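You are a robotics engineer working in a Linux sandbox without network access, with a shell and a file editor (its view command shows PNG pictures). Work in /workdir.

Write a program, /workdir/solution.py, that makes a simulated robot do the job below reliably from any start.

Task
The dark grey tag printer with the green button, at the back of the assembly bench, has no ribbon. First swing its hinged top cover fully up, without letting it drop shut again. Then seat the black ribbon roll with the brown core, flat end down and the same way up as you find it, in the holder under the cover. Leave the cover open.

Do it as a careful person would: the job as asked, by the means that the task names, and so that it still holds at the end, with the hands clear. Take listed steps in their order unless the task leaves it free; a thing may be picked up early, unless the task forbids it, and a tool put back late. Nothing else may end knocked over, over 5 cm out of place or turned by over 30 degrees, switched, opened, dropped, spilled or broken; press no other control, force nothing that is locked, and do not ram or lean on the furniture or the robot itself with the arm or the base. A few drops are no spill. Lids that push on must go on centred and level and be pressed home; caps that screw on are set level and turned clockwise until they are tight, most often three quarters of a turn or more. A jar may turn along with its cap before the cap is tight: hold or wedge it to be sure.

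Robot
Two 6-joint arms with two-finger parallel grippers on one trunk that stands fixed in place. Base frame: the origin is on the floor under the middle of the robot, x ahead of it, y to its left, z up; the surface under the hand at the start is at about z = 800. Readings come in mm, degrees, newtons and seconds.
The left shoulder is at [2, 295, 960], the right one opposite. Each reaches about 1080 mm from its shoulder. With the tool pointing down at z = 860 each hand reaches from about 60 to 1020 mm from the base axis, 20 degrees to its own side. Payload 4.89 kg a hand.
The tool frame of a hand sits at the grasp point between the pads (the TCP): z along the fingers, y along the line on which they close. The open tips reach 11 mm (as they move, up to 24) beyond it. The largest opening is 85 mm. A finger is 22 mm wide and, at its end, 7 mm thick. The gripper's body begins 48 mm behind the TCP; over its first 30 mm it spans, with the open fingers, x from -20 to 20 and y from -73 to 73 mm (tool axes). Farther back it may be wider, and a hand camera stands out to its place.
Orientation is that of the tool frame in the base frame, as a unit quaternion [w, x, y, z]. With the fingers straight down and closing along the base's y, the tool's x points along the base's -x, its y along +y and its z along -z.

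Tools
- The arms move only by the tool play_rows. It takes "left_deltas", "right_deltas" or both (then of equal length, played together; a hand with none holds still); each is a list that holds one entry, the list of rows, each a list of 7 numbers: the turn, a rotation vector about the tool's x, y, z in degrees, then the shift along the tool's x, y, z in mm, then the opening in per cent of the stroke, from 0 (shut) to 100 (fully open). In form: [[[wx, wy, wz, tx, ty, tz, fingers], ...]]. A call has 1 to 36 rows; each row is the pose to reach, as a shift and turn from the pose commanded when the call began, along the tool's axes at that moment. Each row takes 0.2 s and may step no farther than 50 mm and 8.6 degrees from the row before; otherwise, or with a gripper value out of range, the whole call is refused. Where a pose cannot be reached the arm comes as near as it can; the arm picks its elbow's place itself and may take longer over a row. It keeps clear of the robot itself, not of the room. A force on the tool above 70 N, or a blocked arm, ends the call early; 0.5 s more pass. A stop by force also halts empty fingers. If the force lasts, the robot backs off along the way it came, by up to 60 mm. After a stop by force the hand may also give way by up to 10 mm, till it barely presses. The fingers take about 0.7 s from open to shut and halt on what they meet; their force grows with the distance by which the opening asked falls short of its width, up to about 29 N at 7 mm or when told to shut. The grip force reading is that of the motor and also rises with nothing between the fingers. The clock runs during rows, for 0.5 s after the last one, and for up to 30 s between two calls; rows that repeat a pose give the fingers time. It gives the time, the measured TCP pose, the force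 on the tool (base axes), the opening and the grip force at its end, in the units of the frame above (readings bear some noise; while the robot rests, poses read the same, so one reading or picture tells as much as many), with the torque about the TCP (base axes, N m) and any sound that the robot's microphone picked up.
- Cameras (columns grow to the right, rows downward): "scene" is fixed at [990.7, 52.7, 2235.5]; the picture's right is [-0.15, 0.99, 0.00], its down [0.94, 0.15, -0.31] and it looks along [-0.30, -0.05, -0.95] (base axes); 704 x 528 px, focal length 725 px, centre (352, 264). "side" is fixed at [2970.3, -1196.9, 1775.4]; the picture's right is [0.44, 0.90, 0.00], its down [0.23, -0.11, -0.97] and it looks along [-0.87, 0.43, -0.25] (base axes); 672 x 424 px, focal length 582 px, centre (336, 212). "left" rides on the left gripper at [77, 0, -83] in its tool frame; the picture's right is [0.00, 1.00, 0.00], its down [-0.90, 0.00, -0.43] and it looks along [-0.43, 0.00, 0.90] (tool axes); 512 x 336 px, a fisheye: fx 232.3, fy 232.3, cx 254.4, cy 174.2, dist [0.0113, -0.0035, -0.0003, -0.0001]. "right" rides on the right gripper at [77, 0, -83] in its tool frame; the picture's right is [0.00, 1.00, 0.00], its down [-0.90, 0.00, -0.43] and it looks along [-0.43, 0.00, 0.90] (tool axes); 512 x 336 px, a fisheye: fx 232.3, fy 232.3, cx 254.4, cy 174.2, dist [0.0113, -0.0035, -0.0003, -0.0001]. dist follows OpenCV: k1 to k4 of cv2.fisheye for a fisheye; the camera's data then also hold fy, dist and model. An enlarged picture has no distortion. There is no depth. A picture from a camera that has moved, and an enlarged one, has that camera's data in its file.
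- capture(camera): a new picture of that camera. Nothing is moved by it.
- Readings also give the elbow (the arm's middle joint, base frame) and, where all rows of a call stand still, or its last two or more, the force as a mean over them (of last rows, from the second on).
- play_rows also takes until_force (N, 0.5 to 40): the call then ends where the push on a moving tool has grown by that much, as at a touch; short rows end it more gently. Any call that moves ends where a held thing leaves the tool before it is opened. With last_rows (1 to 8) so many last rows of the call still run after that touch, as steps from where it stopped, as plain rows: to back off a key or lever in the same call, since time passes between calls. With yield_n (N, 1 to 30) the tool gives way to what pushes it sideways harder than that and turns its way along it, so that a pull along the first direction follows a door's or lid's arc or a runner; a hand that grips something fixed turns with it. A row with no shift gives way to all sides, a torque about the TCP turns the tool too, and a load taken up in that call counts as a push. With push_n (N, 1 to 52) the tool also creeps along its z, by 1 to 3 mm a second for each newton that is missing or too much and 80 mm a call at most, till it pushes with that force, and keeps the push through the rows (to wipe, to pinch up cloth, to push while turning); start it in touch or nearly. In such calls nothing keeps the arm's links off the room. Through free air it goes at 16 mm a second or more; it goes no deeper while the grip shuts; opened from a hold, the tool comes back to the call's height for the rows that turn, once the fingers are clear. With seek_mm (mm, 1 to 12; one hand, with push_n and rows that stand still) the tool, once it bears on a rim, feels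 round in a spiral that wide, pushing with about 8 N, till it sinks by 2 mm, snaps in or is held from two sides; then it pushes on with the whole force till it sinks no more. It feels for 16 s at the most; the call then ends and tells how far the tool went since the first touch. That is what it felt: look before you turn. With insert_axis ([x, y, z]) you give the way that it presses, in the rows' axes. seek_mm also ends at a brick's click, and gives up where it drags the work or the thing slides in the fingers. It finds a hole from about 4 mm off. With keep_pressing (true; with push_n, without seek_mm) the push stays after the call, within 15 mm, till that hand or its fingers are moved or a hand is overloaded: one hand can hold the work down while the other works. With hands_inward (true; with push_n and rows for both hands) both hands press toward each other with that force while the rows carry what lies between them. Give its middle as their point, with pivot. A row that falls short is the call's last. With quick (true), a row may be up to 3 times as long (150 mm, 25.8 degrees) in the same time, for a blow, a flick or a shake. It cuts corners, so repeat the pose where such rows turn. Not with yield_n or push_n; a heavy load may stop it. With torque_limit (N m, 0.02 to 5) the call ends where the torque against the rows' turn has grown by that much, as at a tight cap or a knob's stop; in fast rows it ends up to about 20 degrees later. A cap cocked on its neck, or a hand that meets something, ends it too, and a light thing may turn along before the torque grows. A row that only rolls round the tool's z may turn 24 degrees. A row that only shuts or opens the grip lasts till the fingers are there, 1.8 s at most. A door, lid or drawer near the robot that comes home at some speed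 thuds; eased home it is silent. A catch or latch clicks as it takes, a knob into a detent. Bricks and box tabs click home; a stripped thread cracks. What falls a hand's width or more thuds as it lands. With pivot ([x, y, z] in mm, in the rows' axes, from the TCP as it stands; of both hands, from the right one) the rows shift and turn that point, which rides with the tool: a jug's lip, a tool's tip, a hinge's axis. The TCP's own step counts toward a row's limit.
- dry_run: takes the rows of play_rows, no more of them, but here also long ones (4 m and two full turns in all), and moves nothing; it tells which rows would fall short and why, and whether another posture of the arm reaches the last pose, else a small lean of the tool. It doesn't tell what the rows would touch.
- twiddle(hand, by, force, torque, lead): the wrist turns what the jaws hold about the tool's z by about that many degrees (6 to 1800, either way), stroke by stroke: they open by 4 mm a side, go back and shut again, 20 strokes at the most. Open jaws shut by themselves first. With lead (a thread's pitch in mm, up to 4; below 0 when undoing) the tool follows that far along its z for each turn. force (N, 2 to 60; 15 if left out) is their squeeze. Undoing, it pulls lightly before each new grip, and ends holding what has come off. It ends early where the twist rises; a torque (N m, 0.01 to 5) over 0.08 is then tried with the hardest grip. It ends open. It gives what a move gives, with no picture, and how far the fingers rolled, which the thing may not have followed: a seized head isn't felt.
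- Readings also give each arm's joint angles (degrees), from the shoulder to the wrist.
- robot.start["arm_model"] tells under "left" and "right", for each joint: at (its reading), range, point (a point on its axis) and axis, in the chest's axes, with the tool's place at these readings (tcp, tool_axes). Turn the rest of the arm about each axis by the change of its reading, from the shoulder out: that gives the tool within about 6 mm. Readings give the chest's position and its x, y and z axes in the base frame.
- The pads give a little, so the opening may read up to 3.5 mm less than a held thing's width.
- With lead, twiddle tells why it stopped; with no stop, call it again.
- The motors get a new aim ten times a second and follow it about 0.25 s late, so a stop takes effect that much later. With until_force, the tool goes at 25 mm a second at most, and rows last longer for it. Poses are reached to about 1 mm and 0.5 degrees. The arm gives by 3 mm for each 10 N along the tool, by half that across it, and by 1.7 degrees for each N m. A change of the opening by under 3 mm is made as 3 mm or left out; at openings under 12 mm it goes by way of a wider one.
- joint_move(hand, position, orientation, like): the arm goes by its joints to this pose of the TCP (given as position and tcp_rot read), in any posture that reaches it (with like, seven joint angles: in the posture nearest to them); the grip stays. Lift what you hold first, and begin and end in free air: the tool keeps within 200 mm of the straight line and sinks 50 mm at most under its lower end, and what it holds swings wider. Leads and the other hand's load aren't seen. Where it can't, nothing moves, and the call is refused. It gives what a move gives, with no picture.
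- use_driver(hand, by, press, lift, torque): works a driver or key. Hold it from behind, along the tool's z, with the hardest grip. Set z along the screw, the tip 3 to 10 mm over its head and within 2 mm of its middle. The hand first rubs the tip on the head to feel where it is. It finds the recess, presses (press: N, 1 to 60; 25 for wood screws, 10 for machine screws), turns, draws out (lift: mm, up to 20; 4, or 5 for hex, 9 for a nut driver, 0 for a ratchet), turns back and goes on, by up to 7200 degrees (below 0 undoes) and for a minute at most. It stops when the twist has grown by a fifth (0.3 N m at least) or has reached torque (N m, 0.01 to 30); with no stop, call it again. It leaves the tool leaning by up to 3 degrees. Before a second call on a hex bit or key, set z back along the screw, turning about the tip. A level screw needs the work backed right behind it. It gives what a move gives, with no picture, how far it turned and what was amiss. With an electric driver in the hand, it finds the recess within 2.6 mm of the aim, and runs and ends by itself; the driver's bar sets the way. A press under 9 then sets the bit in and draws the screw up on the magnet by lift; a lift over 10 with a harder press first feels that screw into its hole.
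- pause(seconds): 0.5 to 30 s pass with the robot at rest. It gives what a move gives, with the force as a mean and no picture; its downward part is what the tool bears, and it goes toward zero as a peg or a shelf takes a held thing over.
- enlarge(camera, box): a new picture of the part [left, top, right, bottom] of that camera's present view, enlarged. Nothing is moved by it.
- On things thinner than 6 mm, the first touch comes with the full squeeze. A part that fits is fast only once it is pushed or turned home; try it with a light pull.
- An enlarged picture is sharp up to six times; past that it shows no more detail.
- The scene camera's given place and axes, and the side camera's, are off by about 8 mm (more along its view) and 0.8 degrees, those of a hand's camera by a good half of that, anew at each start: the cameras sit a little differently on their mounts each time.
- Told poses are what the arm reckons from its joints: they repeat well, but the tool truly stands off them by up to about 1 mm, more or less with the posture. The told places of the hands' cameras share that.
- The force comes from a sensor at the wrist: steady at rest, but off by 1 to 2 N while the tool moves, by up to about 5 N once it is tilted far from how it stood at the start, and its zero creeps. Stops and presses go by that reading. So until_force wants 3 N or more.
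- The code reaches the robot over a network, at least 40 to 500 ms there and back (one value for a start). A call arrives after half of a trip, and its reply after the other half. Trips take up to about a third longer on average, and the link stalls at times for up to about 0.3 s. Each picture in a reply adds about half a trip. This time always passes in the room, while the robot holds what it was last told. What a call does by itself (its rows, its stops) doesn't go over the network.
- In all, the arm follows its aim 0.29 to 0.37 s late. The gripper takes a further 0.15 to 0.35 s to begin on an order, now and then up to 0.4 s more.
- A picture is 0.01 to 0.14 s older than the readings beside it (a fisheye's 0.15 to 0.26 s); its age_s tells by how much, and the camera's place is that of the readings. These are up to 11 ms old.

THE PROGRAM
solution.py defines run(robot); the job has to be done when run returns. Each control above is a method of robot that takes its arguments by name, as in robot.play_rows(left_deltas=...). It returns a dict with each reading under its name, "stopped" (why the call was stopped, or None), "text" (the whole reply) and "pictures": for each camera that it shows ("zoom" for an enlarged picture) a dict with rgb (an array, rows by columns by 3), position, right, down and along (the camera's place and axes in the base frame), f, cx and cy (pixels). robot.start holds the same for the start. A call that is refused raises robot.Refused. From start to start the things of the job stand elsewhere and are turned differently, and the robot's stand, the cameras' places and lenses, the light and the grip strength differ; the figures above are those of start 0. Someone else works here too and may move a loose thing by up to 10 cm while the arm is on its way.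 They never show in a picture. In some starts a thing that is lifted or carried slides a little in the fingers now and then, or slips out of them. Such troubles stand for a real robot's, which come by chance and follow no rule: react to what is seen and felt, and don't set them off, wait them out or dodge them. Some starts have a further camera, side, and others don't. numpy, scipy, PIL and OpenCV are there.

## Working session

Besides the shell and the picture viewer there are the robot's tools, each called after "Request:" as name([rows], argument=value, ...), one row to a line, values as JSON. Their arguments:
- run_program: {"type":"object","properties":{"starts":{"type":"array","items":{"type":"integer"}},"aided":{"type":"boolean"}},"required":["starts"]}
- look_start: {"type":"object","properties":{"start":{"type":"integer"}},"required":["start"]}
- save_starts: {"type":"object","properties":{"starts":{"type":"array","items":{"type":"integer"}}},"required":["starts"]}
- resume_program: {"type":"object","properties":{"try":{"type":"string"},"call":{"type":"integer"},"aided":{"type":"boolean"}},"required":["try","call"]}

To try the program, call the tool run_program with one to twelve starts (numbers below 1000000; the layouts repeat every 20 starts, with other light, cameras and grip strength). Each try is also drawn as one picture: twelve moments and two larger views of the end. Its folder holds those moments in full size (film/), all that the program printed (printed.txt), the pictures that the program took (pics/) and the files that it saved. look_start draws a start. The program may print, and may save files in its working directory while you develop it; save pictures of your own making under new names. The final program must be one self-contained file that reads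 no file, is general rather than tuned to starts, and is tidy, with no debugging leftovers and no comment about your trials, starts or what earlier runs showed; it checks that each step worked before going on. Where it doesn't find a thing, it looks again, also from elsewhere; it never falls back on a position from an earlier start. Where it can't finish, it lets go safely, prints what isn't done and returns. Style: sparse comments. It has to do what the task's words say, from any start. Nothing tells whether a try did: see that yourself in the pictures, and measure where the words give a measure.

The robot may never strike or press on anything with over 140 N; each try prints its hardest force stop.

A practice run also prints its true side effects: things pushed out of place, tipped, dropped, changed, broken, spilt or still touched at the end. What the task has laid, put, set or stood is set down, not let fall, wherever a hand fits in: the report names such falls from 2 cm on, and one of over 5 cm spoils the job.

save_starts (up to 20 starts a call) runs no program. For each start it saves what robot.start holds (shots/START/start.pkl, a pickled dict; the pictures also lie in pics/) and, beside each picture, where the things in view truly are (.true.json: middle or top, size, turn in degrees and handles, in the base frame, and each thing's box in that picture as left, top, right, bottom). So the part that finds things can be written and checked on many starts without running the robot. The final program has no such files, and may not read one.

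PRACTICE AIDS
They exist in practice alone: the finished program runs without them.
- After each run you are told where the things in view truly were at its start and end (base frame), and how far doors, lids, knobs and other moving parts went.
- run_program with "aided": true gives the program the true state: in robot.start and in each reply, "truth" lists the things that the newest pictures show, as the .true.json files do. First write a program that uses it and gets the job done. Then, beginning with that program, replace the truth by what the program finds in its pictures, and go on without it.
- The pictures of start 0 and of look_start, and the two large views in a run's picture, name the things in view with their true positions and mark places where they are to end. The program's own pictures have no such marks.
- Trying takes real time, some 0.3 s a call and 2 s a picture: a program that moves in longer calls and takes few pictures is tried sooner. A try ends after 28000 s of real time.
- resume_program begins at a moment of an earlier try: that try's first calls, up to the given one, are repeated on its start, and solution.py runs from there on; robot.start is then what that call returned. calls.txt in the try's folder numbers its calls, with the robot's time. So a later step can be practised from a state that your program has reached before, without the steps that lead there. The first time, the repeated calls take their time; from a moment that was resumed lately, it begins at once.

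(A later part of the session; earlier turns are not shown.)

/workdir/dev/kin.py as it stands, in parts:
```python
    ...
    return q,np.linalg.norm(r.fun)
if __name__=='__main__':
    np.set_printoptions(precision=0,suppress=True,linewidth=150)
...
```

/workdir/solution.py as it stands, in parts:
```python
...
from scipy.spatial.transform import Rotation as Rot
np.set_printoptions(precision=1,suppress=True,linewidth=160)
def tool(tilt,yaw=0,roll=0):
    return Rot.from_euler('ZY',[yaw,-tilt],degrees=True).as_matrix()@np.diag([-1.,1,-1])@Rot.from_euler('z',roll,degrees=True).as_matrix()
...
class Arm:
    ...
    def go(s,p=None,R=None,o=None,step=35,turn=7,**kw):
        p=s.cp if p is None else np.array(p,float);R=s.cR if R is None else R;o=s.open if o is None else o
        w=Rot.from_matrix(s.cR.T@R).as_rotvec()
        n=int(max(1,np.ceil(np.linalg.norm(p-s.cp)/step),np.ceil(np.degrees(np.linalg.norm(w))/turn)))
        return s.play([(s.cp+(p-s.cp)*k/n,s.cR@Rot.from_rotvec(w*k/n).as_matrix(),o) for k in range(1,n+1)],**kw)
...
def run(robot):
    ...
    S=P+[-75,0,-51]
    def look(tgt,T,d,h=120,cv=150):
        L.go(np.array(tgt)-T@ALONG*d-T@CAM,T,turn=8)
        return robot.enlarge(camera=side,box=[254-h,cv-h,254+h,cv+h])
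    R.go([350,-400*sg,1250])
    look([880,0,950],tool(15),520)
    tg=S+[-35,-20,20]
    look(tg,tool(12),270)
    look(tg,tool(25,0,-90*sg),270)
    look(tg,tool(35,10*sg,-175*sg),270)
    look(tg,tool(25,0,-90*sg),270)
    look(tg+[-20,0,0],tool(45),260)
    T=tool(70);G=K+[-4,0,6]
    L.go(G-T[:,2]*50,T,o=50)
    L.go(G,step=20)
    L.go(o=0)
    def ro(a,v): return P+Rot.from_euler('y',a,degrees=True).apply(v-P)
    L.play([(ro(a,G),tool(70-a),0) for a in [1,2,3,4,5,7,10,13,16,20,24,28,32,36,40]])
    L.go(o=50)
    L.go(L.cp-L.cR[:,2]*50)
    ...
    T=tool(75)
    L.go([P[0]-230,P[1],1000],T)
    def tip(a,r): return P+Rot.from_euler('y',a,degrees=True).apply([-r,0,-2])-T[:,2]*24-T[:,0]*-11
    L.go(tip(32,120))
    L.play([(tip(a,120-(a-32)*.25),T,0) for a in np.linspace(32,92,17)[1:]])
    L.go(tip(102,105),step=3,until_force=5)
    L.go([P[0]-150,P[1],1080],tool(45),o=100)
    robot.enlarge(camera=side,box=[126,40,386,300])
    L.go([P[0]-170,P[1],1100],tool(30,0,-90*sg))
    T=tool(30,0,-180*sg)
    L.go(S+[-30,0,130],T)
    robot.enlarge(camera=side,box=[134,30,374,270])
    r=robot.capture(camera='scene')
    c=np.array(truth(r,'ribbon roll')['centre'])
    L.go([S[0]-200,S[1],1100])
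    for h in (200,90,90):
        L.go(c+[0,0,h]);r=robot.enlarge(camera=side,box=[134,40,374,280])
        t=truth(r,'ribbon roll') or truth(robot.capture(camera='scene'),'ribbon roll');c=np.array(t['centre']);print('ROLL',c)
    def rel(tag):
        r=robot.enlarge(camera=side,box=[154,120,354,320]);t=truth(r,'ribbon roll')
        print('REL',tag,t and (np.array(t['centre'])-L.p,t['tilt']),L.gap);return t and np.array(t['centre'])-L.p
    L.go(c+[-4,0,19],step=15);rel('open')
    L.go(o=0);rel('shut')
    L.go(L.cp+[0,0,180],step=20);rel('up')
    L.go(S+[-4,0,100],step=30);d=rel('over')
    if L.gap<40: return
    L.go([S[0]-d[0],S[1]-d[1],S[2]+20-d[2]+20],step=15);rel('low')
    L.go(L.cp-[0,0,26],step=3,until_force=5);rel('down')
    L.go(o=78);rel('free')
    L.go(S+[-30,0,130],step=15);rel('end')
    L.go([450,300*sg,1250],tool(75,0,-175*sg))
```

Request:
run_program(starts=[0,1,2,5,13,19], aided=true)

```text
start 0: the program ran to its end; ended at 85 s after 45 calls; force stops 0; side effects: none; picture: runs/005_start0/film.png
truly, at the start (base frame, mm): tag printer lid middle [891.0, 25.0, 952.0], turned to -0.0 degrees (shut 0.0, open 100.0); ribbon roll middle [491.0, 18.0, 820.0], turned -69.0 degrees; tag printer ribbon seat top [895.0, 25.0, 903.0], turned -90.0 degrees; control unit lid middle [619.0, -204.0, 832.0], turned to -0.0 degrees (shut 0.0, open 110.0); control unit middle [620.0, -204.0, 815.0], turned -93.0 degrees; control unit lid middle [619.0, -54.0, 832.0], turned to -0.0 degrees (shut 0.0, open 110.0)
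truly, at the end (base frame, mm): tag printer lid middle [982.0, 25.0, 1032.0], turned to 100.0 degrees (shut 0.0, open 100.0); ribbon roll middle [491.0, 18.0, 820.0], turned -69.0 degrees; tag printer ribbon seat top [895.0, 25.0, 903.0], turned -90.0 degrees; tag printer print button middle [850.0, -70.0, 902.0], slid to -0.0 (shut 0.0, open 5.0); tag printer power switch middle [778.0, -60.0, 860.0], turned to 0.0 degrees (shut 0.0, open 90.0); electric screwdriver middle [930.0, -228.0, 978.0], turned -90.0 degrees; counting scale tare button middle [767.0, 205.0, 852.0], slid to -0.0 (shut 0.0, open 5.0); screwdriver direction switch middle [952.0, -226.0, 1064.0], slid to -0.0 (shut 0.0, open 10.0); screwdriver charger power switch middle [855.0, -205.0, 862.0], turned to 0.0 degrees (shut 0.0, open 90.0); counting scale pan middle [900.0, 280.0, 877.0], slid to -0.0 (shut -1.0, open 9.0); sensor middle [655.0, 111.0, 812.0], turned -94.0 degrees; control unit lid middle [619.0, -54.0, 832.0], turned to -0.0 degrees (shut 0.0, open 110.0); control unit middle [620.0, -54.0, 815.0], turned -86.0 degrees; loaded housing middle [675.0, 241.0, 811.0], turned -87.0 degrees; circuit board middle [675.0, 241.0, 810.0], turned -87.0 degrees; sensor middle [585.0, 111.0, 812.0], turned -90.0 degrees
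truly, parts that move: tag printer lid turns from 0 (shut) to 100 (open) degrees: -0 at the start, -0 to 100 on the way, 100 at the end; control unit lid turns from 0 (shut) to 110 (open) degrees: -0 at the start, -0 to -0 on the way, -0 at the end; control unit lid turns from 0 (shut) to 110 (open) degrees: -0 at the start, -0 to -0 on the way, -0 at the end; tag printer print button slides from 0 (shut) to 5 (open) mm: -0 at the start, -0 to -0 on the way, -0 at the end; screwdriver direction switch slides from 0 (shut) to 10 (open) mm: -0 at the start, -0 to -0 on the way, -0 at the end; control unit screw slides from 0 (shut) to 6 (open) mm: 0 at the start, 0 to 6 on the way, 0 at the end; tag printer power switch turns from 0 (shut) to 90 (open) degrees: 0 at the start, 0 to 0 on the way, 0 at the end; counting scale tare button slides from 0 (shut) to 5 (open) mm: -0 at the start, -0 to -0 on the way, -0 at the end
tcp_rot: [-0.043, 0.938, -0.227, 0.256]
left_contact_force: [-0.7, -0.8, 0.1]
left_wrist_torque: [0.12, -0.09, 0.07]
left_finger_gap: 84.8
left_gripper_force: 0.0
left_joint angles: [25.2, 23.9, 0.0, 91.9, 144.3, 100.4, 175.3]
left_elbow: [213.0, 339.9, 1349.0]
left hand out of reach, approached as far as the arm can: row 2 (row 2: joint 6 at its end (1 is at the shoulder); short by 23.0 mm and 1.0 degrees)
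right_position: [350.2, -399.9, 1249.3]
right_tcp_rot: [0.0, 0.001, 1.0, -0.001]
right_contact_force: [0.0, -0.7, -0.2]
right_wrist_torque: [0.1, 0.0, 0.0]
right_finger_gap: 85.1
right_gripper_force: 0.1
right_joint angles: [-23.4, -28.2, 0.0, 94.7, 66.4, 90.1, -23.3]
right_elbow: [-121.9, -334.1, 1333.9]
left joints allow a turn about the tool's z of: [350.0, 0.0]
chest position: [0.1, 0.1, 960.1]
chest axes: [[1.0, 0.0, 0.0], [0.0, 1.0, 0.0], [0.0, 0.0, 1.0]]
ROLL [491.  18. 820.]
t 74.0 left [648.2  30.5 986.7] err [161.2  12.5 147.7] F [-0.5 -0.5  0.1] T [0.08, -0.05, 0.02] gap 84.8 0.0 None {}
time: 74.0
left_position: [648.2, 30.5, 986.7]
left_tcp_rot: [-0.041, 0.936, -0.234, 0.258]
left_contact_force: [-0.5, -0.5, 0.1]
left_wrist_torque: [0.08, -0.05, 0.02]
left_finger_gap: 84.8
left_gripper_force: 0.0
left_joint angles: [26.2, 22.7, 0.0, 98.7, 149.8, 100.5, 175.4]
left_elbow: [204.1, 342.0, 1351.9]
left hand out of reach, approached as far as the arm can: row 4 (row 4: joint 6 at its end (1 is at the shoulder); short by 16.0 mm and 1.0 degrees)
right_position: [350.2, -399.8, 1249.3]
right_tcp_rot: [0.0, 0.001, 1.0, -0.001]
right_contact_force: [-0.3, -0.7, 0.0]
right_wrist_torque: [0.12, -0.05, 0.0]
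right_finger_gap: 85.1
right_gripper_force: 0.1
right_joint angles: [-23.4, -28.2, 0.0, 94.7, 66.4, 90.1, -23.3]
right_elbow: [-121.9, -334.1, 1333.9]
left joints allow a turn about the tool's z of: [350.0, 0.0]
chest position: [0.1, 0.1, 960.1]
chest axes: [[1.0, 0.0, 0.0], [0.0, 1.0, 0.0], [0.0, 0.0, 1.0]]
REL open (array([-157.2,  -12.5, -166.7]), 0) 84.8
t 77.0 left [648.3  30.4 986.6] err [ 0.1 -0.1 -0.1] F [-0.4 -0.4  0.3] T [0.07, -0.03, 0.01] gap 0.0 23.6 None {}
REL shut (array([-157.3,  -12.4, -166.6]), 0) 0.0
t 80.6 left [ 648.4   29.5 1166.7] err [ 0.2 -1.   0. ] F [-0.7 -0.4  0.3] T [0.05, -0.06, -0.01] gap 0.0 23.7 None {}
REL up (array([-157.4,  -11.5, -346.7]), 0) 0.0
t 84.4 left [ 891.    24.3 1002.7] err [ 0.  -0.7 -0.3] F [-1.  -0.7  0.2] T [0.09, -0.12, 0.03] gap 0.0 22.7 None {}
REL over (array([-400. ,   -6.3, -182.7]), 0) 0.0

start 1: the program ran to its end; ended at 66 s after 45 calls; force stops 0; side effects: none; picture: runs/005_start1/film.png
truly, at the start (base frame, mm): tag printer lid middle [891.0, -25.0, 952.0], turned to -0.0 degrees (shut 0.0, open 100.0); ribbon roll middle [364.0, -121.0, 820.0], turned 107.0 degrees; control unit screw middle [528.0, -206.0, 841.0], slid to 0.0 (shut 0.0, open 6.0); control unit screw middle [522.0, -114.0, 841.0], slid to 0.0 (shut 0.0, open 6.0); control unit lid middle [524.0, -160.0, 832.0], turned to -0.0 degrees (shut 0.0, open 110.0); loaded housing middle [500.0, 135.0, 811.0], turned -90.0 degrees; circuit board middle [500.0, 135.0, 810.0], turned -90.0 degrees; sensor middle [490.0, 5.0, 812.0], turned -90.0 degrees; loaded housing middle [580.0, 135.0, 811.0], turned -87.0 degrees; circuit board middle [580.0, 135.0, 810.0], turned -87.0 degrees; control unit lid middle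 [524.0, -310.0, 832.0], turned to -0.0 degrees (shut 0.0, open 110.0)
truly, at the end (base frame, mm): tag printer lid middle [982.0, -25.0, 1032.0], turned to 100.0 degrees (shut 0.0, open 100.0); ribbon roll middle [364.0, -121.0, 820.0], turned 107.0 degrees; tag printer ribbon seat top [895.0, -25.0, 903.0], turned -90.0 degrees; tag printer print button middle [850.0, -120.0, 902.0], slid to -0.0 (shut 0.0, open 5.0); tag printer power switch middle [778.0, -110.0, 860.0], turned to 0.0 degrees (shut 0.0, open 90.0); electric screwdriver middle [930.0, -278.0, 978.0], turned -90.0 degrees; counting scale tare button middle [767.0, 155.0, 852.0], slid to -0.0 (shut 0.0, open 5.0); screwdriver direction switch middle [952.0, -276.0, 1064.0], slid to -0.0 (shut 0.0, open 10.0); screwdriver charger power switch middle [855.0, -255.0, 862.0], turned to 0.0 degrees (shut 0.0, open 90.0); counting scale pan middle [900.0, 230.0, 877.0], slid to -0.0 (shut -1.0, open 9.0); counting scale power switch middle [765.0, 305.0, 856.0], turned to 0.0 degrees (shut 0.0, open 90.0); sensor middle [560.0, 5.0, 812.0], turned -94.0 degrees; loaded housing middle [580.0, 135.0, 811.0], turned -87.0 degrees; circuit board middle [580.0, 135.0, 810.0], turned -87.0 degrees; control unit screw middle [522.0, -114.0, 841.0], slid to 0.0 (shut 0.0, open 6.0); control unit lid middle [524.0, -160.0, 832.0], turned to -0.0 degrees (shut 0.0, open 110.0)
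truly, parts that move: tag printer lid turns from 0 (shut) to 100 (open) degrees: -0 at the start, -0 to 100 on the way, 100 at the end; control unit screw slides from 0 (shut) to 6 (open) mm: 0 at the start, 0 to 6 on the way, 0 at the end; control unit lid turns from 0 (shut) to 110 (open) degrees: -0 at the start, -0 to -0 on the way, -0 at the end; control unit lid turns from 0 (shut) to 110 (open) degrees: -0 at the start, -0 to -0 on the way, -0 at the end; tag printer print button slides from 0 (shut) to 5 (open) mm: -0 at the start, -0 to -0 on the way, -0 at the end; tag printer power switch turns from 0 (shut) to 90 (open) degrees: 0 at the start, 0 to 0 on the way, 0 at the end; screwdriver direction switch slides from 0 (shut) to 10 (open) mm: -0 at the start, -0 to -0 on the way, -0 at the end; counting scale tare button slides from 0 (shut) to 5 (open) mm: -0 at the start, -0 to -0 on the way, -0 at the end
_tcp_rot: [0.0, 0.0, 1.0, 0.0]
left_contact_force: [0.3, 0.1, 0.1]
left_wrist_torque: [-0.02, 0.04, 0.0]
left_finger_gap: 85.0
left_gripper_force: 0.1
left_joint angles: [-23.5, -28.2, 0.0, 94.5, 66.3, 90.0, -23.5]
left_elbow: [-121.8, 333.0, 1334.2]
right_position: [581.5, -80.5, 1003.0]
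right_tcp_rot: [0.046, 0.938, 0.225, 0.259]
right_contact_force: [1.8, 1.1, 1.6]
right_wrist_torque: [-0.13, 0.33, -0.03]
right_finger_gap: 85.0
right_gripper_force: 0.0
right_joint angles: [24.9, 11.5, 0.0, 111.4, 151.6, 100.8, 175.2]
right_elbow: [134.1, -378.0, 1376.0]
right hand out of reach, approached as far as the arm can: row 2 (row 2: joint 6 at its end (1 is at the shoulder); short by 11.0 mm and 1.0 degrees)
right joints allow a turn about the tool's z of: [0.0, -350.0]
chest position: [-0.1, 0.1, 959.9]
chest axes: [[1.0, -0.0001, 0.0001], [0.0001, 1.0, 0.0], [-0.0001, 0.0, 1.0]]
ROLL [ 364. -121.  820.]
t 57.6 right [541.3 -89.6 972.5] err [181.3  31.4 133.5] F [1.3 1.3 1.9] T [-0.16, 0.29, -0.05] gap 85.0 0.0 None {}
time: 57.6
left_position: [349.7, 399.7, 1249.9]
left_tcp_rot: [0.0, 0.0, 1.0, 0.0]
left_contact_force: [0.4, 0.1, 0.1]
left_wrist_torque: [-0.02, 0.05, 0.0]
left_finger_gap: 85.0
left_gripper_force: 0.0
left_joint angles: [-23.5, -28.2, 0.0, 94.5, 66.3, 90.0, -23.5]
left_elbow: [-121.8, 333.0, 1334.2]
right_position: [541.3, -89.6, 972.5]
right_tcp_rot: [0.046, 0.937, 0.229, 0.258]
right_contact_force: [1.3, 1.3, 1.9]
right_wrist_torque: [-0.16, 0.29, -0.05]
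right_finger_gap: 85.0
right_gripper_force: 0.0
right_joint angles: [25.8, 9.5, 0.0, 119.3, 157.4, 101.0, 175.6]
right_elbow: [120.0, -383.1, 1378.9]
right hand out of reach, approached as far as the arm can: row 4 (row 4: joint 6 at its end (1 is at the shoulder); short by 8.0 mm and 1.0 degrees)
right joints allow a turn about the tool's z of: [0.0, -350.0]
chest position: [0.0, 0.1, 959.9]
chest axes: [[1.0, 0.0, 0.0], [0.0, 1.0, 0.0], [0.0, 0.0, 1.0]]
REL open (array([-177.3,  -31.4, -152.5]), 0) 85.0
t 59.7 right [541.3 -89.5 972.4] err [ 0.   0.1 -0.1] F [1.1 1.  2.1] T [-0.12, 0.27, -0.04] gap 0.0 21.1 None {}
REL shut (array([-177.3,  -31.5, -152.4]), 0) 0.0
t 62.4 right [ 540.7  -90.6 1152.4] err [-0.6 -1.  -0.1] F [1.1 0.1 1.4] T [-0.02, 0.23, 0.02] gap 0.0 20.8 None {}
REL up (array([-176.7,  -30.4, -332.4]), 0) 0.0
t 65.9 right [ 890.7  -23.9 1004.3] err [-0.3  1.1  1.3] F [0.7 0.4 2.3] T [-0.06, 0.24, 0.01] gap 0.0 21.3 None {}
REL over (array([-526.7,  -97.1, -184.3]), 0) 0.0

start 2: the program ran to its end; ended at 72 s after 45 calls; force stops 0; side effects: none; picture: runs/005_start2/film.png
truly, at the start (base frame, mm): tag printer lid middle [891.0, 75.0, 952.0], turned to -0.0 degrees (shut 0.0, open 100.0); ribbon roll middle [383.0, 192.0, 820.0], turned -112.0 degrees
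truly, at the end (base frame, mm): tag printer lid middle [982.0, 75.0, 1032.0], turned to 100.0 degrees (shut 0.0, open 100.0); ribbon roll middle [383.0, 192.0, 820.0], turned -112.0 degrees; tag printer ribbon seat top [895.0, 75.0, 903.0], turned -90.0 degrees; tag printer print button middle [850.0, -20.0, 902.0], slid to -0.0 (shut 0.0, open 5.0); tag printer power switch middle [778.0, -10.0, 860.0], turned to 0.0 degrees (shut 0.0, open 90.0); electric screwdriver middle [931.0, -178.0, 978.0], turned -90.0 degrees; counting scale tare button middle [767.0, 255.0, 852.0], slid to -0.0 (shut 0.0, open 5.0); screwdriver direction switch middle [952.0, -176.0, 1064.0], slid to -0.0 (shut 0.0, open 10.0); screwdriver charger power switch middle [855.0, -155.0, 862.0], turned to 0.0 degrees (shut 0.0, open 90.0); counting scale pan middle [900.0, 330.0, 877.0], slid to -0.0 (shut -1.0, open 9.0); sensor middle [655.0, 135.0, 812.0], turned -94.0 degrees; control unit lid middle [619.0, -30.0, 832.0], turned to -0.0 degrees (shut 0.0, open 110.0); loaded housing middle [675.0, 265.0, 811.0], turned -87.0 degrees; circuit board middle [675.0, 265.0, 810.0], turned -87.0 degrees; control unit middle [620.0, -30.0, 815.0], turned -86.0 degrees; sensor middle [585.0, 135.0, 812.0], turned -90.0 degrees
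truly, parts that move: tag printer lid turns from 0 (shut) to 100 (open) degrees: -0 at the start, -0 to 100 on the way, 100 at the end; screwdriver direction switch slides from 0 (shut) to 10 (open) mm: -0 at the start, -0 to -0 on the way, -0 at the end; tag printer print button slides from 0 (shut) to 5 (open) mm: -0 at the start, -0 to -0 on the way, -0 at the end; tag printer power switch turns from 0 (shut) to 90 (open) degrees: 0 at the start, 0 to 0 on the way, 0 at the end; control unit screw slides from 0 (shut) to 6 (open) mm: 0 at the start, 0 to 6 on the way, 0 at the end; counting scale tare button slides from 0 (shut) to 5 (open) mm: -0 at the start, -0 to -0 on the way, -0 at the end; screwdriver charger power switch turns from 0 (shut) to 90 (open) degrees: 0 at the start, 0 to 0 on the way, 0 at the end; control unit lid turns from 0 (shut) to 110 (open) degrees: -0 at the start, -0 to -0 on the way, -0 at the end
er_gap: 85.3
left_gripper_force: 0.1
left_joint angles: [19.7, -7.0, 0.0, 140.0, 162.1, 98.4, 175.6]
left_elbow: [9.0, 430.8, 1382.1]
left hand out of reach, approached as far as the arm can: row 5 (row 5: joint 6 at its end (1 is at the shoulder); short by 11.0 mm and 1.0 degrees)
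right_position: [349.4, -399.4, 1249.9]
right_tcp_rot: [0.0, -0.001, 1.0, 0.0]
right_contact_force: [-0.1, -0.3, -0.4]
right_wrist_torque: [0.03, -0.03, 0.0]
right_finger_gap: 85.3
right_gripper_force: 0.1
right_joint angles: [-23.5, -28.3, 0.0, 94.6, 66.2, 90.0, -23.5]
right_elbow: [-122.0, -333.0, 1333.8]
left joints allow a turn about the tool's z of: [350.0, 0.0]
chest position: [0.2, 0.1, 959.8]
chest axes: [[1.0, 0.0001, 0.0], [-0.0001, 1.0, 0.0], [0.0, 0.0, 1.0]]
ROLL [383. 192. 820.]
t 61.3 left [384.4 194.8 910. ] err [1.4 2.8 0. ] F [ 1.1  1.9 -0.2] T [-0.24, 0.13, -0.19] gap 85.3 0.2 None {}
ROLL [383. 192. 820.]
t 62.5 left [384.4 194.8 910. ] err [ 5.4  2.8 71. ] F [ 1.4  1.5 -0.5] T [-0.19, 0.14, -0.15] gap 85.3 0.0 None {}
time: 62.5
left_position: [384.4, 194.8, 910.0]
left_tcp_rot: [-0.034, 0.947, -0.192, 0.257]
left_contact_force: [1.4, 1.5, -0.5]
left_wrist_torque: [-0.19, 0.14, -0.15]
left_finger_gap: 85.3
left_gripper_force: 0.0
left_joint angles: [20.1, -8.4, 0.0, 150.5, 171.1, 98.1, 175.1]
left_elbow: [-1.0, 435.1, 1379.9]
left hand out of reach, approached as far as the arm can: row 1 (row 1: joint 6 at its end (1 is at the shoulder); short by 14.0 mm and 1.0 degrees)
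right_position: [349.4, -399.5, 1249.9]
right_tcp_rot: [0.0, -0.001, 1.0, 0.0]
right_contact_force: [-0.2, -0.2, 0.0]
right_wrist_torque: [0.02, -0.04, -0.01]
right_finger_gap: 85.3
right_gripper_force: 0.1
right_joint angles: [-23.5, -28.3, 0.0, 94.6, 66.3, 90.0, -23.5]
right_elbow: [-122.0, -333.0, 1333.8]
left joints allow a turn about the tool's z of: [350.0, 0.0]
chest position: [0.2, 0.1, 959.8]
chest axes: [[1.0, 0.0, 0.0], [0.0, 1.0, 0.0], [0.0, 0.0, 1.0]]
REL open (array([ -1.4,  -2.8, -90. ]), 0) 85.3
t 64.7 left [384.4 194.8 910. ] err [0. 0. 0.] F [ 1.2  1.2 -0.5] T [-0.15, 0.13, -0.14] gap 0.0 20.1 None {}
REL shut (array([ -1.4,  -2.8, -90. ]), 0) 0.0
t 67.6 left [ 384.3  194.7 1090.3] err [-0.1 -0.1  0.3] F [ 0.6  1.3 -0.9] T [-0.16, 0.02, -0.17] gap 0.0 20.6 None {}
REL up (array([  -1.3,   -2.7, -270.3]), 0) 0.0
t 72.2 left [ 891.2   76.2 1002.5] err [ 0.2  1.2 -0.5] F [0.7 1.3 0. ] T [-0.19, 0.1, -0.16] gap 0.0 20.3 None {}
REL over (array([-508.2,  115.8, -182.5]), 0) 0.0

start 5: the program ran to its end; ended at 66 s after 45 calls; force stops 0; side effects: none; picture: runs/005_start5/film.png
truly, at the start (base frame, mm): tag printer lid middle [941.0, 25.0, 952.0], turned to -0.0 degrees (shut 0.0, open 100.0); ribbon roll middle [431.0, -225.0, 820.0], turned -39.0 degrees
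truly, at the end (base frame, mm): tag printer lid middle [1032.0, 25.0, 1032.0], turned to 100.0 degrees (shut 0.0, open 100.0); ribbon roll middle [431.0, -225.0, 820.0], turned -39.0 degrees; tag printer print button middle [900.0, -70.0, 902.0], slid to -0.0 (shut 0.0, open 5.0); tag printer power switch middle [828.0, -60.0, 860.0], turned to 0.0 degrees (shut 0.0, open 90.0); electric screwdriver middle [980.0, -228.0, 978.0], turned -90.0 degrees; screwdriver direction switch middle [1002.0, -226.0, 1064.0], slid to -0.0 (shut 0.0, open 10.0); counting scale tare button middle [817.0, 205.0, 852.0], slid to -0.0 (shut 0.0, open 5.0); screwdriver charger power switch middle [905.0, -205.0, 862.0], turned to 0.0 degrees (shut 0.0, open 90.0); counting scale pan middle [950.0, 280.0, 877.0], slid to -0.0 (shut -1.0, open 9.0); counting scale power switch middle [815.0, 355.0, 856.0], turned to 0.0 degrees (shut 0.0, open 90.0); sensor middle [586.0, 55.0, 812.0], turned -94.0 degrees; loaded housing middle [606.0, 185.0, 811.0], turned -87.0 degrees; circuit board middle [606.0, 185.0, 810.0], turned -87.0 degrees; control unit lid middle [550.0, -110.0, 832.0], turned to -0.0 degrees (shut 0.0, open 110.0)
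truly, parts that move: tag printer lid turns from 0 (shut) to 100 (open) degrees: -0 at the start, -0 to 100 on the way, 100 at the end; tag printer print button slides from 0 (shut) to 5 (open) mm: -0 at the start, -0 to -0 on the way, -0 at the end; tag printer power switch turns from 0 (shut) to 90 (open) degrees: 0 at the start, 0 to 0 on the way, 0 at the end; screwdriver direction switch slides from 0 (shut) to 10 (open) mm: -0 at the start, -0 to -0 on the way, -0 at the end; counting scale tare button slides from 0 (shut) to 5 (open) mm: -0 at the start, -0 to -0 on the way, -0 at the end; screwdriver charger power switch turns from 0 (shut) to 90 (open) degrees: 0 at the start, 0 to 0 on the way, 0 at the end; counting scale pan slides from -1 (shut) to 9 (open) mm: -0 at the start, -0 to -0 on the way, -0 at the end; control unit screw slides from 0 (shut) to 6 (open) mm: 0 at the start, 0 to 0 on the way, 0 at the end
217, 0.257]
left_contact_force: [-0.6, 1.0, -0.3]
left_wrist_torque: [-0.19, -0.14, -0.04]
left_finger_gap: 85.2
left_gripper_force: 0.2
left_joint angles: [24.0, 36.3, 0.0, 66.9, 131.7, 100.4, 175.3]
left_elbow: [287.1, 311.0, 1303.0]
left hand out of reach, approached as far as the arm can: row 1 (row 1: joint 6 at its end (1 is at the shoulder); short by 13.0 mm and 1.0 degrees)
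right_position: [350.1, -399.5, 1249.7]
right_tcp_rot: [0.0, 0.0, 1.0, 0.0]
right_contact_force: [0.1, -0.3, -0.2]
right_wrist_torque: [0.02, 0.01, -0.01]
right_finger_gap: 85.2
right_gripper_force: 0.0
right_joint angles: [-23.4, -28.2, 0.0, 94.6, 66.4, 90.0, -23.4]
right_elbow: [-121.9, -334.0, 1334.0]
left joints allow a turn about the tool's z of: [350.0, 0.0]
chest position: [-0.3, -0.0, 960.0]
chest axes: [[1.0, 0.0, 0.0001], [0.0, 1.0, 0.0001], [-0.0001, -0.0001, 1.0]]
ROLL [ 431. -225.  820.]
t 57.7 left [ 764.3  -13.3 1039.3] err [337.3 211.7 200.3] F [-0.3  1.2 -0.3] T [-0.22, -0.12, -0.06] gap 85.2 0.1 None {}
time: 57.7
left_position: [764.3, -13.3, 1039.3]
left_tcp_rot: [-0.042, 0.938, -0.229, 0.258]
left_contact_force: [-0.3, 1.2, -0.3]
left_wrist_torque: [-0.22, -0.12, -0.06]
left_finger_gap: 85.2
left_gripper_force: 0.1
left_joint angles: [25.3, 34.9, 0.0, 71.1, 134.6, 100.4, 175.3]
left_elbow: [277.1, 310.0, 1307.9]
left hand out of reach, approached as far as the arm can: row 3 (row 3: joint 6 at its end (1 is at the shoulder); short by 17.0 mm and 1.0 degrees)
right_position: [350.2, -399.5, 1249.7]
right_tcp_rot: [0.0, 0.0, 1.0, 0.0]
right_contact_force: [0.1, -0.3, -0.3]
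right_wrist_torque: [0.04, 0.01, -0.01]
right_finger_gap: 85.2
right_gripper_force: 0.1
right_joint angles: [-23.4, -28.2, 0.0, 94.6, 66.4, 90.0, -23.4]
right_elbow: [-121.9, -334.0, 1334.0]
left joints allow a turn about the tool's z of: [350.0, 0.0]
chest position: [-0.2, 0.1, 960.0]
chest axes: [[1.0, 0.0, 0.0], [0.0, 1.0, 0.0], [0.0, 0.0, 1.0]]
REL open (array([-333.3, -211.7, -219.3]), 0) 85.2
t 59.8 left [ 764.4  -13.2 1039.4] err [0.1 0.1 0.1] F [-0.6  1.2 -0.3] T [-0.23, -0.13, -0.06] gap 0.0 21.9 None {}
REL shut (array([-333.4, -211.8, -219.4]), 0) 0.0
t 62.5 left [ 764.4  -14.  1219.2] err [ 0.1 -0.7 -0.1] F [-0.7  1.1  0.1] T [-0.23, -0.14, -0.06] gap 0.0 21.5 None {}
REL up (array([-333.4, -211. , -399.2]), 0) 0.0
t 65.7 left [ 941.    25.7 1004.1] err [0.  0.7 1.1] F [-1.   1.5  0.2] T [-0.26, -0.18, -0.06] gap 0.0 21.8 None {}
REL over (array([-510. , -250.7, -184.1]), 0) 0.0

start 13: the program ran to its end; ended at 81 s after 54 calls; force stops 0; side effects: none; picture: runs/005_start13/film.png
truly, at the start (base frame, mm): tag printer lid middle [891.0, 25.0, 952.0], turned to -0.0 degrees (shut 0.0, open 100.0); ribbon roll middle [405.0, 209.0, 820.0], turned 79.0 degrees; tag printer ribbon seat top [895.0, 25.0, 903.0], turned -90.0 degrees
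truly, at the end (base frame, mm): tag printer lid middle [982.0, 25.0, 1032.0], turned to 100.0 degrees (shut 0.0, open 100.0); ribbon roll middle [894.0, 25.0, 923.0], turned 80.0 degrees; tag printer ribbon seat top [895.0, 25.0, 903.0], turned -90.0 degrees
truly, parts that move: tag printer lid turns from 0 (shut) to 100 (open) degrees: -0 at the start, -0 to 100 on the way, 100 at the end; tag printer print button slides from 0 (shut) to 5 (open) mm: -0 at the start, -0 to -0 on the way, -0 at the end; screwdriver direction switch slides from 0 (shut) to 10 (open) mm: -0 at the start, -0 to -0 on the way, -0 at the end; tag printer power switch turns from 0 (shut) to 90 (open) degrees: 0 at the start, 0 to 0 on the way, 0 at the end; counting scale tare button slides from 0 (shut) to 5 (open) mm: -0 at the start, -0 to -0 on the way, -0 at the end; screwdriver charger power switch turns from 0 (shut) to 90 (open) degrees: 0 at the start, 0 to 0 on the way, 0 at the end; counting scale pan slides from -1 (shut) to 9 (open) mm: -0 at the start, -0 to -0 on the way, -0 at the end; control unit lid turns from 0 (shut) to 110 (open) degrees: -0 at the start, -0 to -0 on the way, -0 at the end
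 839.4] err [-0.1 -0.9  0.4] F [0.2 0.4 0.8] T [-0.07, 0.06, -0.06] gap 85.2 0.1 None {}
REL open (array([  4.1,   0.9, -19.4]), 0) 85.2
t 60.2 left [400.8 207.9 840.1] err [-0.2 -1.1  1.1] F [0.1 0.8 3.4] T [-0.09, 0.06, -0.06] gap 56.4 36.2 None {}
REL shut (array([  4.2,   1.1, -20.1]), 1) 56.4
t 62.8 left [ 401.   208.4 1018.8] err [ 0.  -0.6 -0.2] F [ 0.   0.1 -0.7] T [-0.04, 0.01, -0.05] gap 54.2 35.9 None {}
REL up (array([  5. ,   1.6, -22.8]), 6) 54.2
t 68.2 left [ 891.    24.7 1003.4] err [ 0.  -0.3  0.4] F [-0.1  0.4 -0.4] T [-0.07, 0.02, -0.05] gap 54.2 36.8 None {}
REL over (array([  5. ,   2.3, -22.4]), 6) 54.2
t 70.5 left [890.3  22.8 965. ] err [ 0.3  0.1 -0.4] F [-0.1 -0.3 -0.4] T [0.03, 0.02, -0.01] gap 54.2 36.6 None {}
REL low (array([  4.7,   2.2, -23. ]), 6) 54.2
t 73.1 left [890.2  23.  948. ] err [0.2 0.3 8.6] F [0.2 0.5 0.9] T [-0.07, 0.06, -0.05] gap 54.2 36.4 stopped in row 9 (left hand): the force on the tool changed by as much as was asked; the commanded pose now lies on the row's line, as far along as the tool got {}
time: 73.1
left_position: [890.2, 23.0, 948.0]
left_tcp_rot: [-0.045, 0.944, -0.198, 0.259]
left_contact_force: [0.2, 0.5, 0.9]
left_wrist_torque: [-0.07, 0.06, -0.05]
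left_finger_gap: 54.2
left_gripper_force: 36.4
left_joint angles: [19.5, 52.1, 0.0, 54.7, 136.1, 98.8, 173.5]
left_elbow: [374.0, 301.1, 1221.1]
right_position: [349.8, -399.8, 1250.4]
right_tcp_rot: [-0.001, 0.0, 1.0, 0.002]
right_contact_force: [0.1, 0.0, -0.3]
right_wrist_torque: [0.0, 0.01, 0.01]
right_finger_gap: 85.2
right_gripper_force: 0.2
right_joint angles: [-23.6, -28.2, 0.0, 94.4, 66.1, 89.9, -23.5]
right_elbow: [-121.1, -333.1, 1334.9]
left joints allow a turn about the tool's z of: [340.0, 0.0]
chest position: [0.2, -0.1, 960.1]
chest axes: [[1.0, 0.0, 0.0], [0.0, 1.0, 0.0], [0.0, 0.0, 1.0]]
stopped in row 9 (left hand): the force on the tool changed by as much as was asked; the commanded pose now lies on the row's line, as far along as the tool got
REL down (array([  4.8,   2. , -22. ]), 6) 54.2
t 74.5 left [890.2  23.  948. ] err [0. 0. 0.] F [-0.1  0.   0.4] T [-0.01, 0.02, -0.04] gap 66.3 0.0 None {}
REL free (array([  3.8,   2. , -25. ]), 0) 66.3
t 76.5 left [ 865.    23.8 1033. ] err [ 0.  -1.2  0. ] F [-0.4  0.   0.2] T [-0.02, -0.04, -0.05] gap 66.3 0.1 None {}
REL end (array([  29. ,    1.2, -110. ]), 0) 66.3
t 80.6 left [ 451.6  298.6 1253. ] err [ 1.6 -1.4  3. ] F [-0.1  1.  -0.1] T [-0.08, -0.07, -0.2] gap 66.3 0.1 None {}

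start 19: the program ran to its end; ended at 65 s after 45 calls; force stops 0; side effects: none; picture: runs/005_start19/film.png
truly, at the start (base frame, mm): tag printer lid middle [841.0, 25.0, 952.0], turned to -0.0 degrees (shut 0.0, open 100.0); ribbon roll middle [366.0, -158.0, 820.0], turned -89.0 degrees; loaded housing middle [499.0, 185.0, 811.0], turned -90.0 degrees; circuit board middle [499.0, 185.0, 810.0], turned -90.0 degrees; cover middle [503.0, 327.0, 805.0], turned -89.0 degrees; tray middle [539.0, 325.0, 811.0], turned -91.0 degrees; loaded housing middle [579.0, 185.0, 811.0], turned -87.0 degrees; circuit board middle [579.0, 185.0, 810.0], turned -87.0 degrees; counting scale tare button middle [717.0, 205.0, 852.0], slid to -0.0 (shut 0.0, open 5.0); cover middle [576.0, 323.0, 805.0], turned -89.0 degrees; counting scale power switch middle [715.0, 355.0, 856.0], turned to 0.0 degrees (shut 0.0, open 90.0)
truly, at the end (base frame, mm): tag printer lid middle [932.0, 25.0, 1032.0], turned to 100.0 degrees (shut 0.0, open 100.0); ribbon roll middle [366.0, -158.0, 820.0], turned -89.0 degrees; tag printer ribbon seat top [845.0, 25.0, 903.0], turned -90.0 degrees; tag printer print button middle [800.0, -70.0, 902.0], slid to -0.0 (shut 0.0, open 5.0); tag printer power switch middle [728.0, -60.0, 860.0], turned to 0.0 degrees (shut 0.0, open 90.0); electric screwdriver middle [880.0, -228.0, 978.0], turned -90.0 degrees; counting scale tare button middle [717.0, 205.0, 852.0], slid to -0.0 (shut 0.0, open 5.0); screwdriver charger power switch middle [805.0, -205.0, 862.0], turned to 0.0 degrees (shut 0.0, open 90.0); counting scale pan middle [850.0, 280.0, 877.0], slid to -0.0 (shut -1.0, open 9.0); sensor middle [559.0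, 55.0, 812.0], turned -94.0 degrees; loaded housing middle [579.0, 185.0, 811.0], turned -87.0 degrees; circuit board middle [579.0, 185.0, 810.0], turned -87.0 degrees; counting scale power switch middle [715.0, 355.0, 856.0], turned to 0.0 degrees (shut 0.0, open 90.0); control unit lid middle [523.0, -110.0, 832.0], turned to -0.0 degrees (shut 0.0, open 110.0); control unit middle [524.0, -110.0, 815.0], turned -86.0 degrees; sensor middle [489.0, 55.0, 812.0], turned -90.0 degrees
truly, parts that move: tag printer lid turns from 0 (shut) to 100 (open) degrees: -0 at the start, -0 to 100 on the way, 100 at the end; counting scale tare button slides from 0 (shut) to 5 (open) mm: -0 at the start, -0 to -0 on the way, -0 at the end; counting scale power switch turns from 0 (shut) to 90 (open) degrees: 0 at the start, 0 to 0 on the way, 0 at the end; tag printer print button slides from 0 (shut) to 5 (open) mm: -0 at the start, -0 to -0 on the way, -0 at the end; tag printer power switch turns from 0 (shut) to 90 (open) degrees: 0 at the start, 0 to 0 on the way, 0 at the end; screwdriver charger power switch turns from 0 (shut) to 90 (open) degrees: 0 at the start, 0 to 0 on the way, 0 at the end; control unit lid turns from 0 (shut) to 110 (open) degrees: -0 at the start, -0 to -0 on the way, -0 at the end; counting scale pan slides from -1 (shut) to 9 (open) mm: -0 at the start, -0 to -0 on the way, -0 at the end
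2, 0.935, -0.237, 0.258]
left_contact_force: [0.0, -1.5, -0.1]
left_wrist_torque: [0.2, -0.02, 0.12]
left_finger_gap: 84.8
left_gripper_force: 0.1
left_joint angles: [26.9, 25.6, 0.0, 84.4, 138.3, 102.0, 175.4]
left_elbow: [220.9, 331.1, 1343.2]
left hand out of reach, approached as far as the arm can: row 1 (row 1: joint 6 at its end (1 is at the shoulder); short by 13.0 mm and 1.0 degrees)
right_position: [349.5, -400.0, 1250.2]
right_tcp_rot: [0.0, 0.0, 1.0, 0.0]
right_contact_force: [-0.3, 0.1, -0.1]
right_wrist_torque: [-0.02, -0.04, -0.01]
right_finger_gap: 85.3
right_gripper_force: 0.0
right_joint angles: [-23.6, -28.3, 0.0, 94.5, 66.3, 90.0, -23.6]
right_elbow: [-121.9, -333.1, 1333.9]
left joints allow a turn about the tool's z of: [350.0, 0.0]
chest position: [-0.2, -0.1, 960.0]
chest axes: [[1.0, 0.0, 0.0001], [0.0, 1.0, 0.0], [-0.0001, 0.0, 1.0]]
ROLL [ 366. -158.  820.]
t 56.5 left [ 677.6   -0.9 1038.3] err [315.6 157.1 199.3] F [ 0.  -0.8 -0.4] T [0.11, -0.05, 0.08] gap 84.8 0.0 None {}
time: 56.5
left_position: [677.6, -0.9, 1038.3]
left_tcp_rot: [-0.049, 0.933, -0.246, 0.259]
left_contact_force: [0.0, -0.8, -0.4]
left_wrist_torque: [0.11, -0.05, 0.08]
left_finger_gap: 84.8
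left_gripper_force: 0.0
left_joint angles: [27.8, 24.8, 0.0, 87.1, 140.3, 101.9, 175.3]
left_elbow: [215.0, 330.0, 1346.2]
left hand out of reach, approached as far as the arm can: row 2 (row 2: joint 6 at its end (1 is at the shoulder); short by 9.0 mm and 1.0 degrees)
right_position: [349.6, -400.0, 1250.1]
right_tcp_rot: [0.0, 0.0, 1.0, 0.0]
right_contact_force: [0.0, 0.1, -0.2]
right_wrist_torque: [-0.01, 0.01, -0.01]
right_finger_gap: 85.3
right_gripper_force: 0.0
right_joint angles: [-23.6, -28.3, 0.0, 94.6, 66.3, 90.0, -23.6]
right_elbow: [-121.9, -333.1, 1333.9]
left joints allow a turn about the tool's z of: [350.0, 0.0]
chest position: [-0.1, -0.1, 960.0]
chest axes: [[1.0, 0.0, 0.0], [0.0, 1.0, 0.0], [0.0, 0.0, 1.0]]
REL open (array([-311.6, -157.1, -218.3]), 0) 84.8
t 58.8 left [ 676.8   -1.  1038.6] err [-0.8 -0.1  0.3] F [-0.3 -1.4 -0.8] T [0.19, -0.11, 0.11] gap 0.0 29.1 None {}
REL shut (array([-310.8, -157. , -218.6]), 0) 0.0
t 61.6 left [ 676.8   -1.6 1217.6] err [-0.8 -0.7 -0.7] F [-0.5 -1.5 -0.8] T [0.18, -0.14, 0.11] gap 0.0 28.7 None {}
REL up (array([-310.8, -156.4, -397.6]), 0) 0.0
t 64.5 left [ 840.3   24.7 1003. ] err [-0.7 -0.3  0. ] F [-0.7 -1.8  0.3] T [0.23, -0.09, 0.15] gap 0.0 29.1 None {}
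REL over (array([-474.3, -182.7, -183. ]), 0) 0.0
```

```bash
cd /workdir; cat > dev/sheet.py <<'EOF'
import sys,cv2,glob,numpy as np
def sheet(fs,cols=4,s=400,out='/tmp/m.png'):
    ims=[]
    for f in fs:
        i=cv2.imread(f) if isinstance(f,str) else f
        k=s/max(i.shape[:2]);i=cv2.resize(i,None,fx=k,fy=k,interpolation=cv2.INTER_AREA)
        c=np.zeros((s,s,3),np.uint8);c[:i.shape[0],:i.shape[1]]=i[:s,:s]
        if isinstance(f,str): cv2.putText(c,f.split('/')[-3][-7:]+' '+f.split('/')[-1][:3],(3,12),0,.45,(0,255,255),1)
        ims.append(c)
    while len(ims)%cols: ims.append(ims[0]*0)
    cv2.imwrite(out,np.vstack([np.hstack(ims[k:k+cols]) for k in range(0,len(ims),cols)]))
if __name__=='__main__':
    sheet(sys.argv[3:],int(sys.argv[1]),int(sys.argv[2]))
EOF
python3 dev/sheet.py 5 360 runs/005_start13/pics/*zoom.png
```

```text
(no output)
```

View /tmp/m.png

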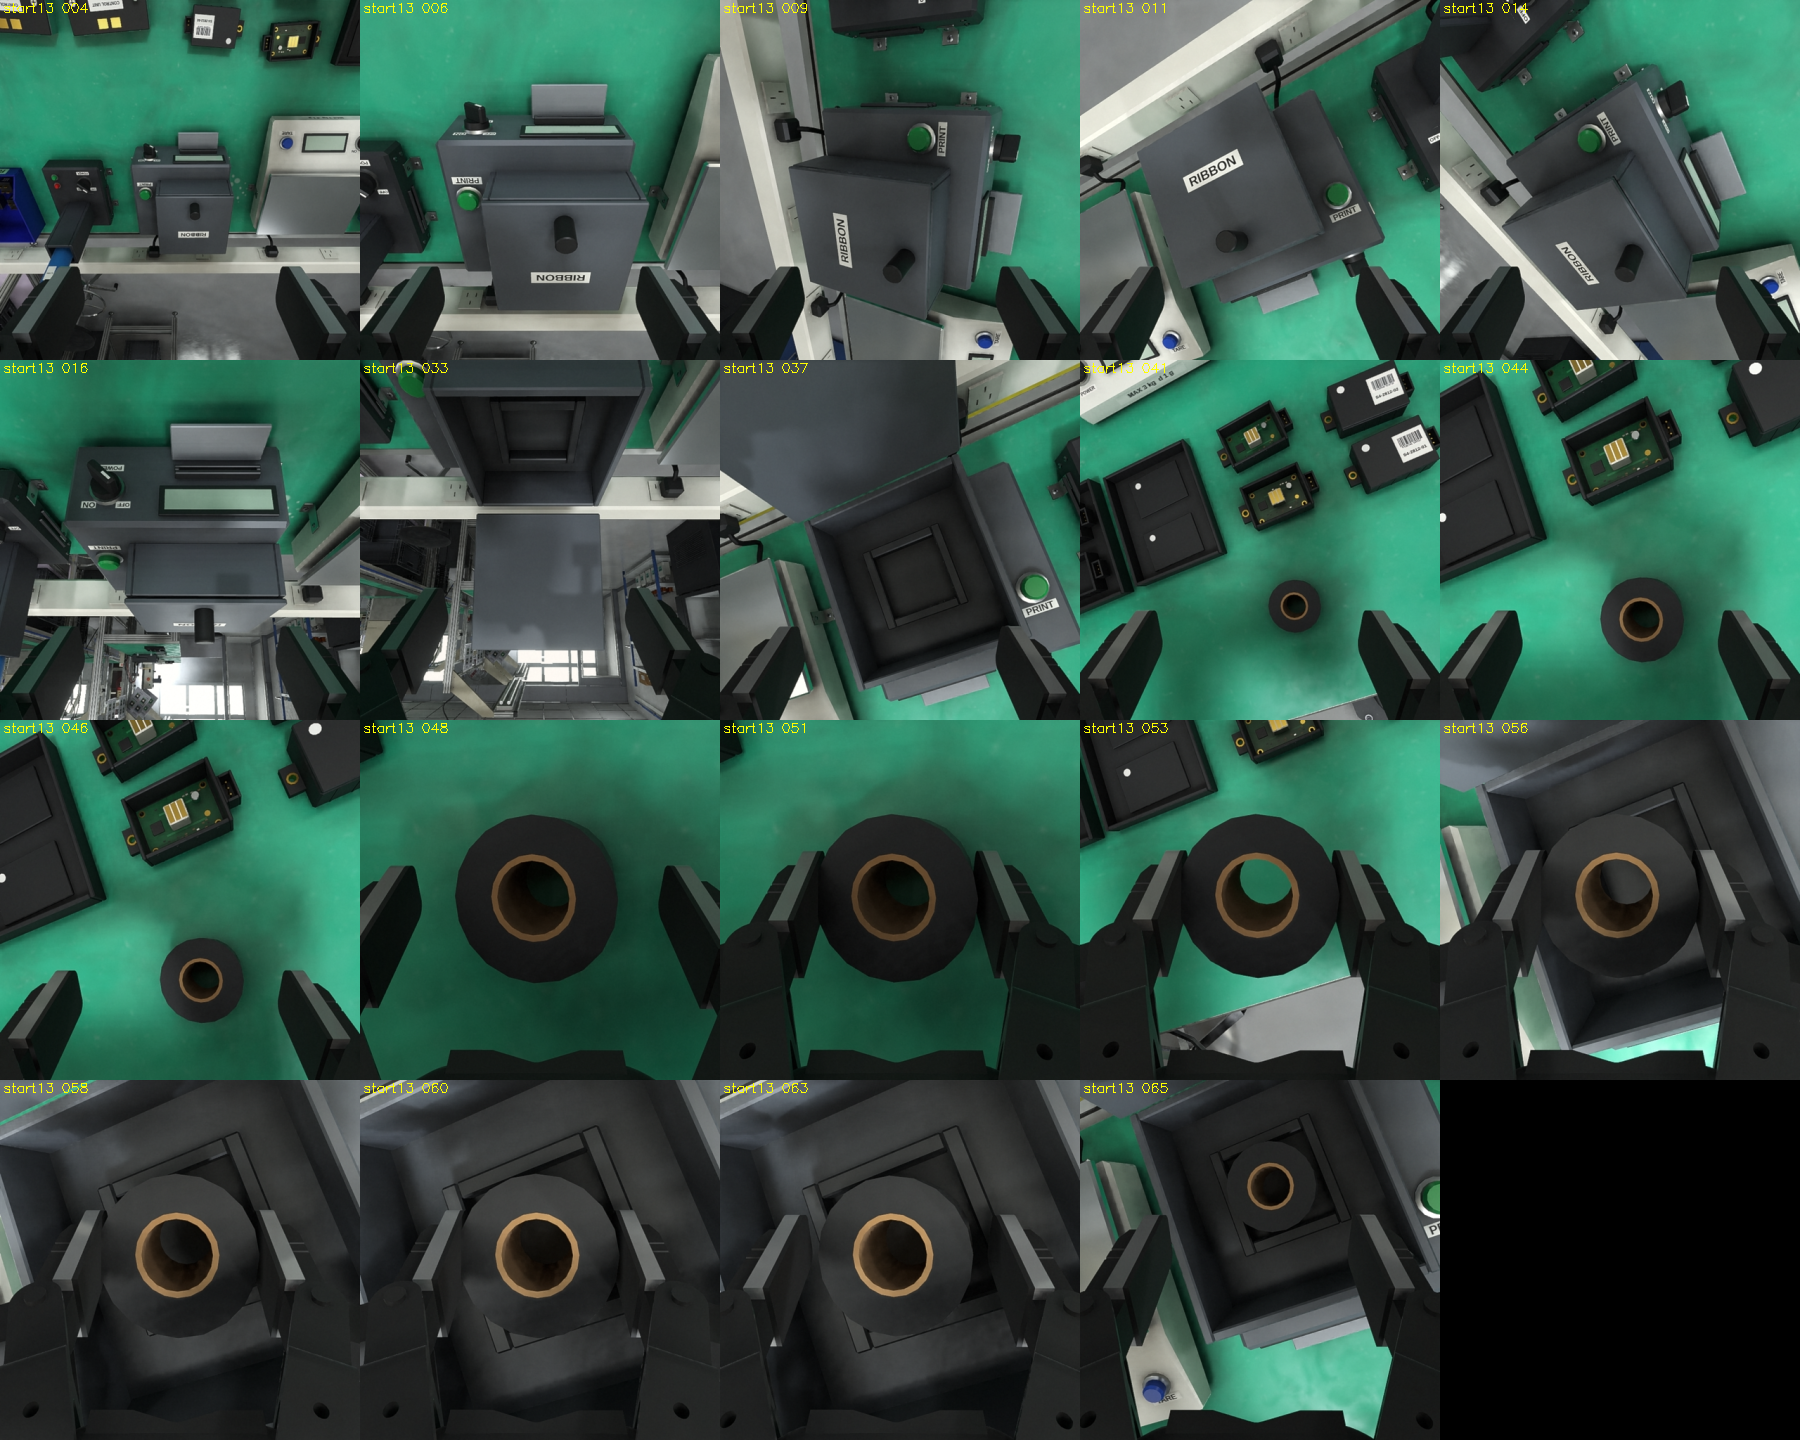

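```bash
cd /workdir/dev; python3 - <<'EOF'
s=open('../solution.py').read()
s=s.replace("np.set_printoptions(","def print(*a):\n    with open('log.txt','a') as f: f.write(' '.join(map(str,a))+'\\n')\nnp.set_printoptions(",1)
s=s.replace("""    look(tg,tool(35,10*sg,-175*sg),270)
    look(tg,tool(25,0,-90*sg),270)
""","")
s=s.replace("look(tg,tool(25,0,-90*sg),270)","look(tg,tool(20,0,-90),270)\n    L.go(R=tool(25),p=L.cp+[-50,0,0])\n    L.go(R=tool(25,0,90*sg))\n    look(tg,tool(30,0,180*sg),250)\n    L.go(R=tool(25,0,90*sg))")
s=s.replace("tool(30,0,-90*sg)","tool(30,0,90*sg)").replace("T=tool(30,0,-180*sg)","T=tool(30,0,180*sg)").replace("tool(75,0,-175*sg)","tool(75,0,170*sg)")
s=s.replace("    if L.gap<40: return\n","    if L.gap<40: L.go([450,300*sg,1250],tool(75,0,170*sg));return\n")
s=s.replace("for h in (200,90,90)","for h in (200,90)")
open('../solution.py','w').write(s)
EOF
```

```text
(no output)
```

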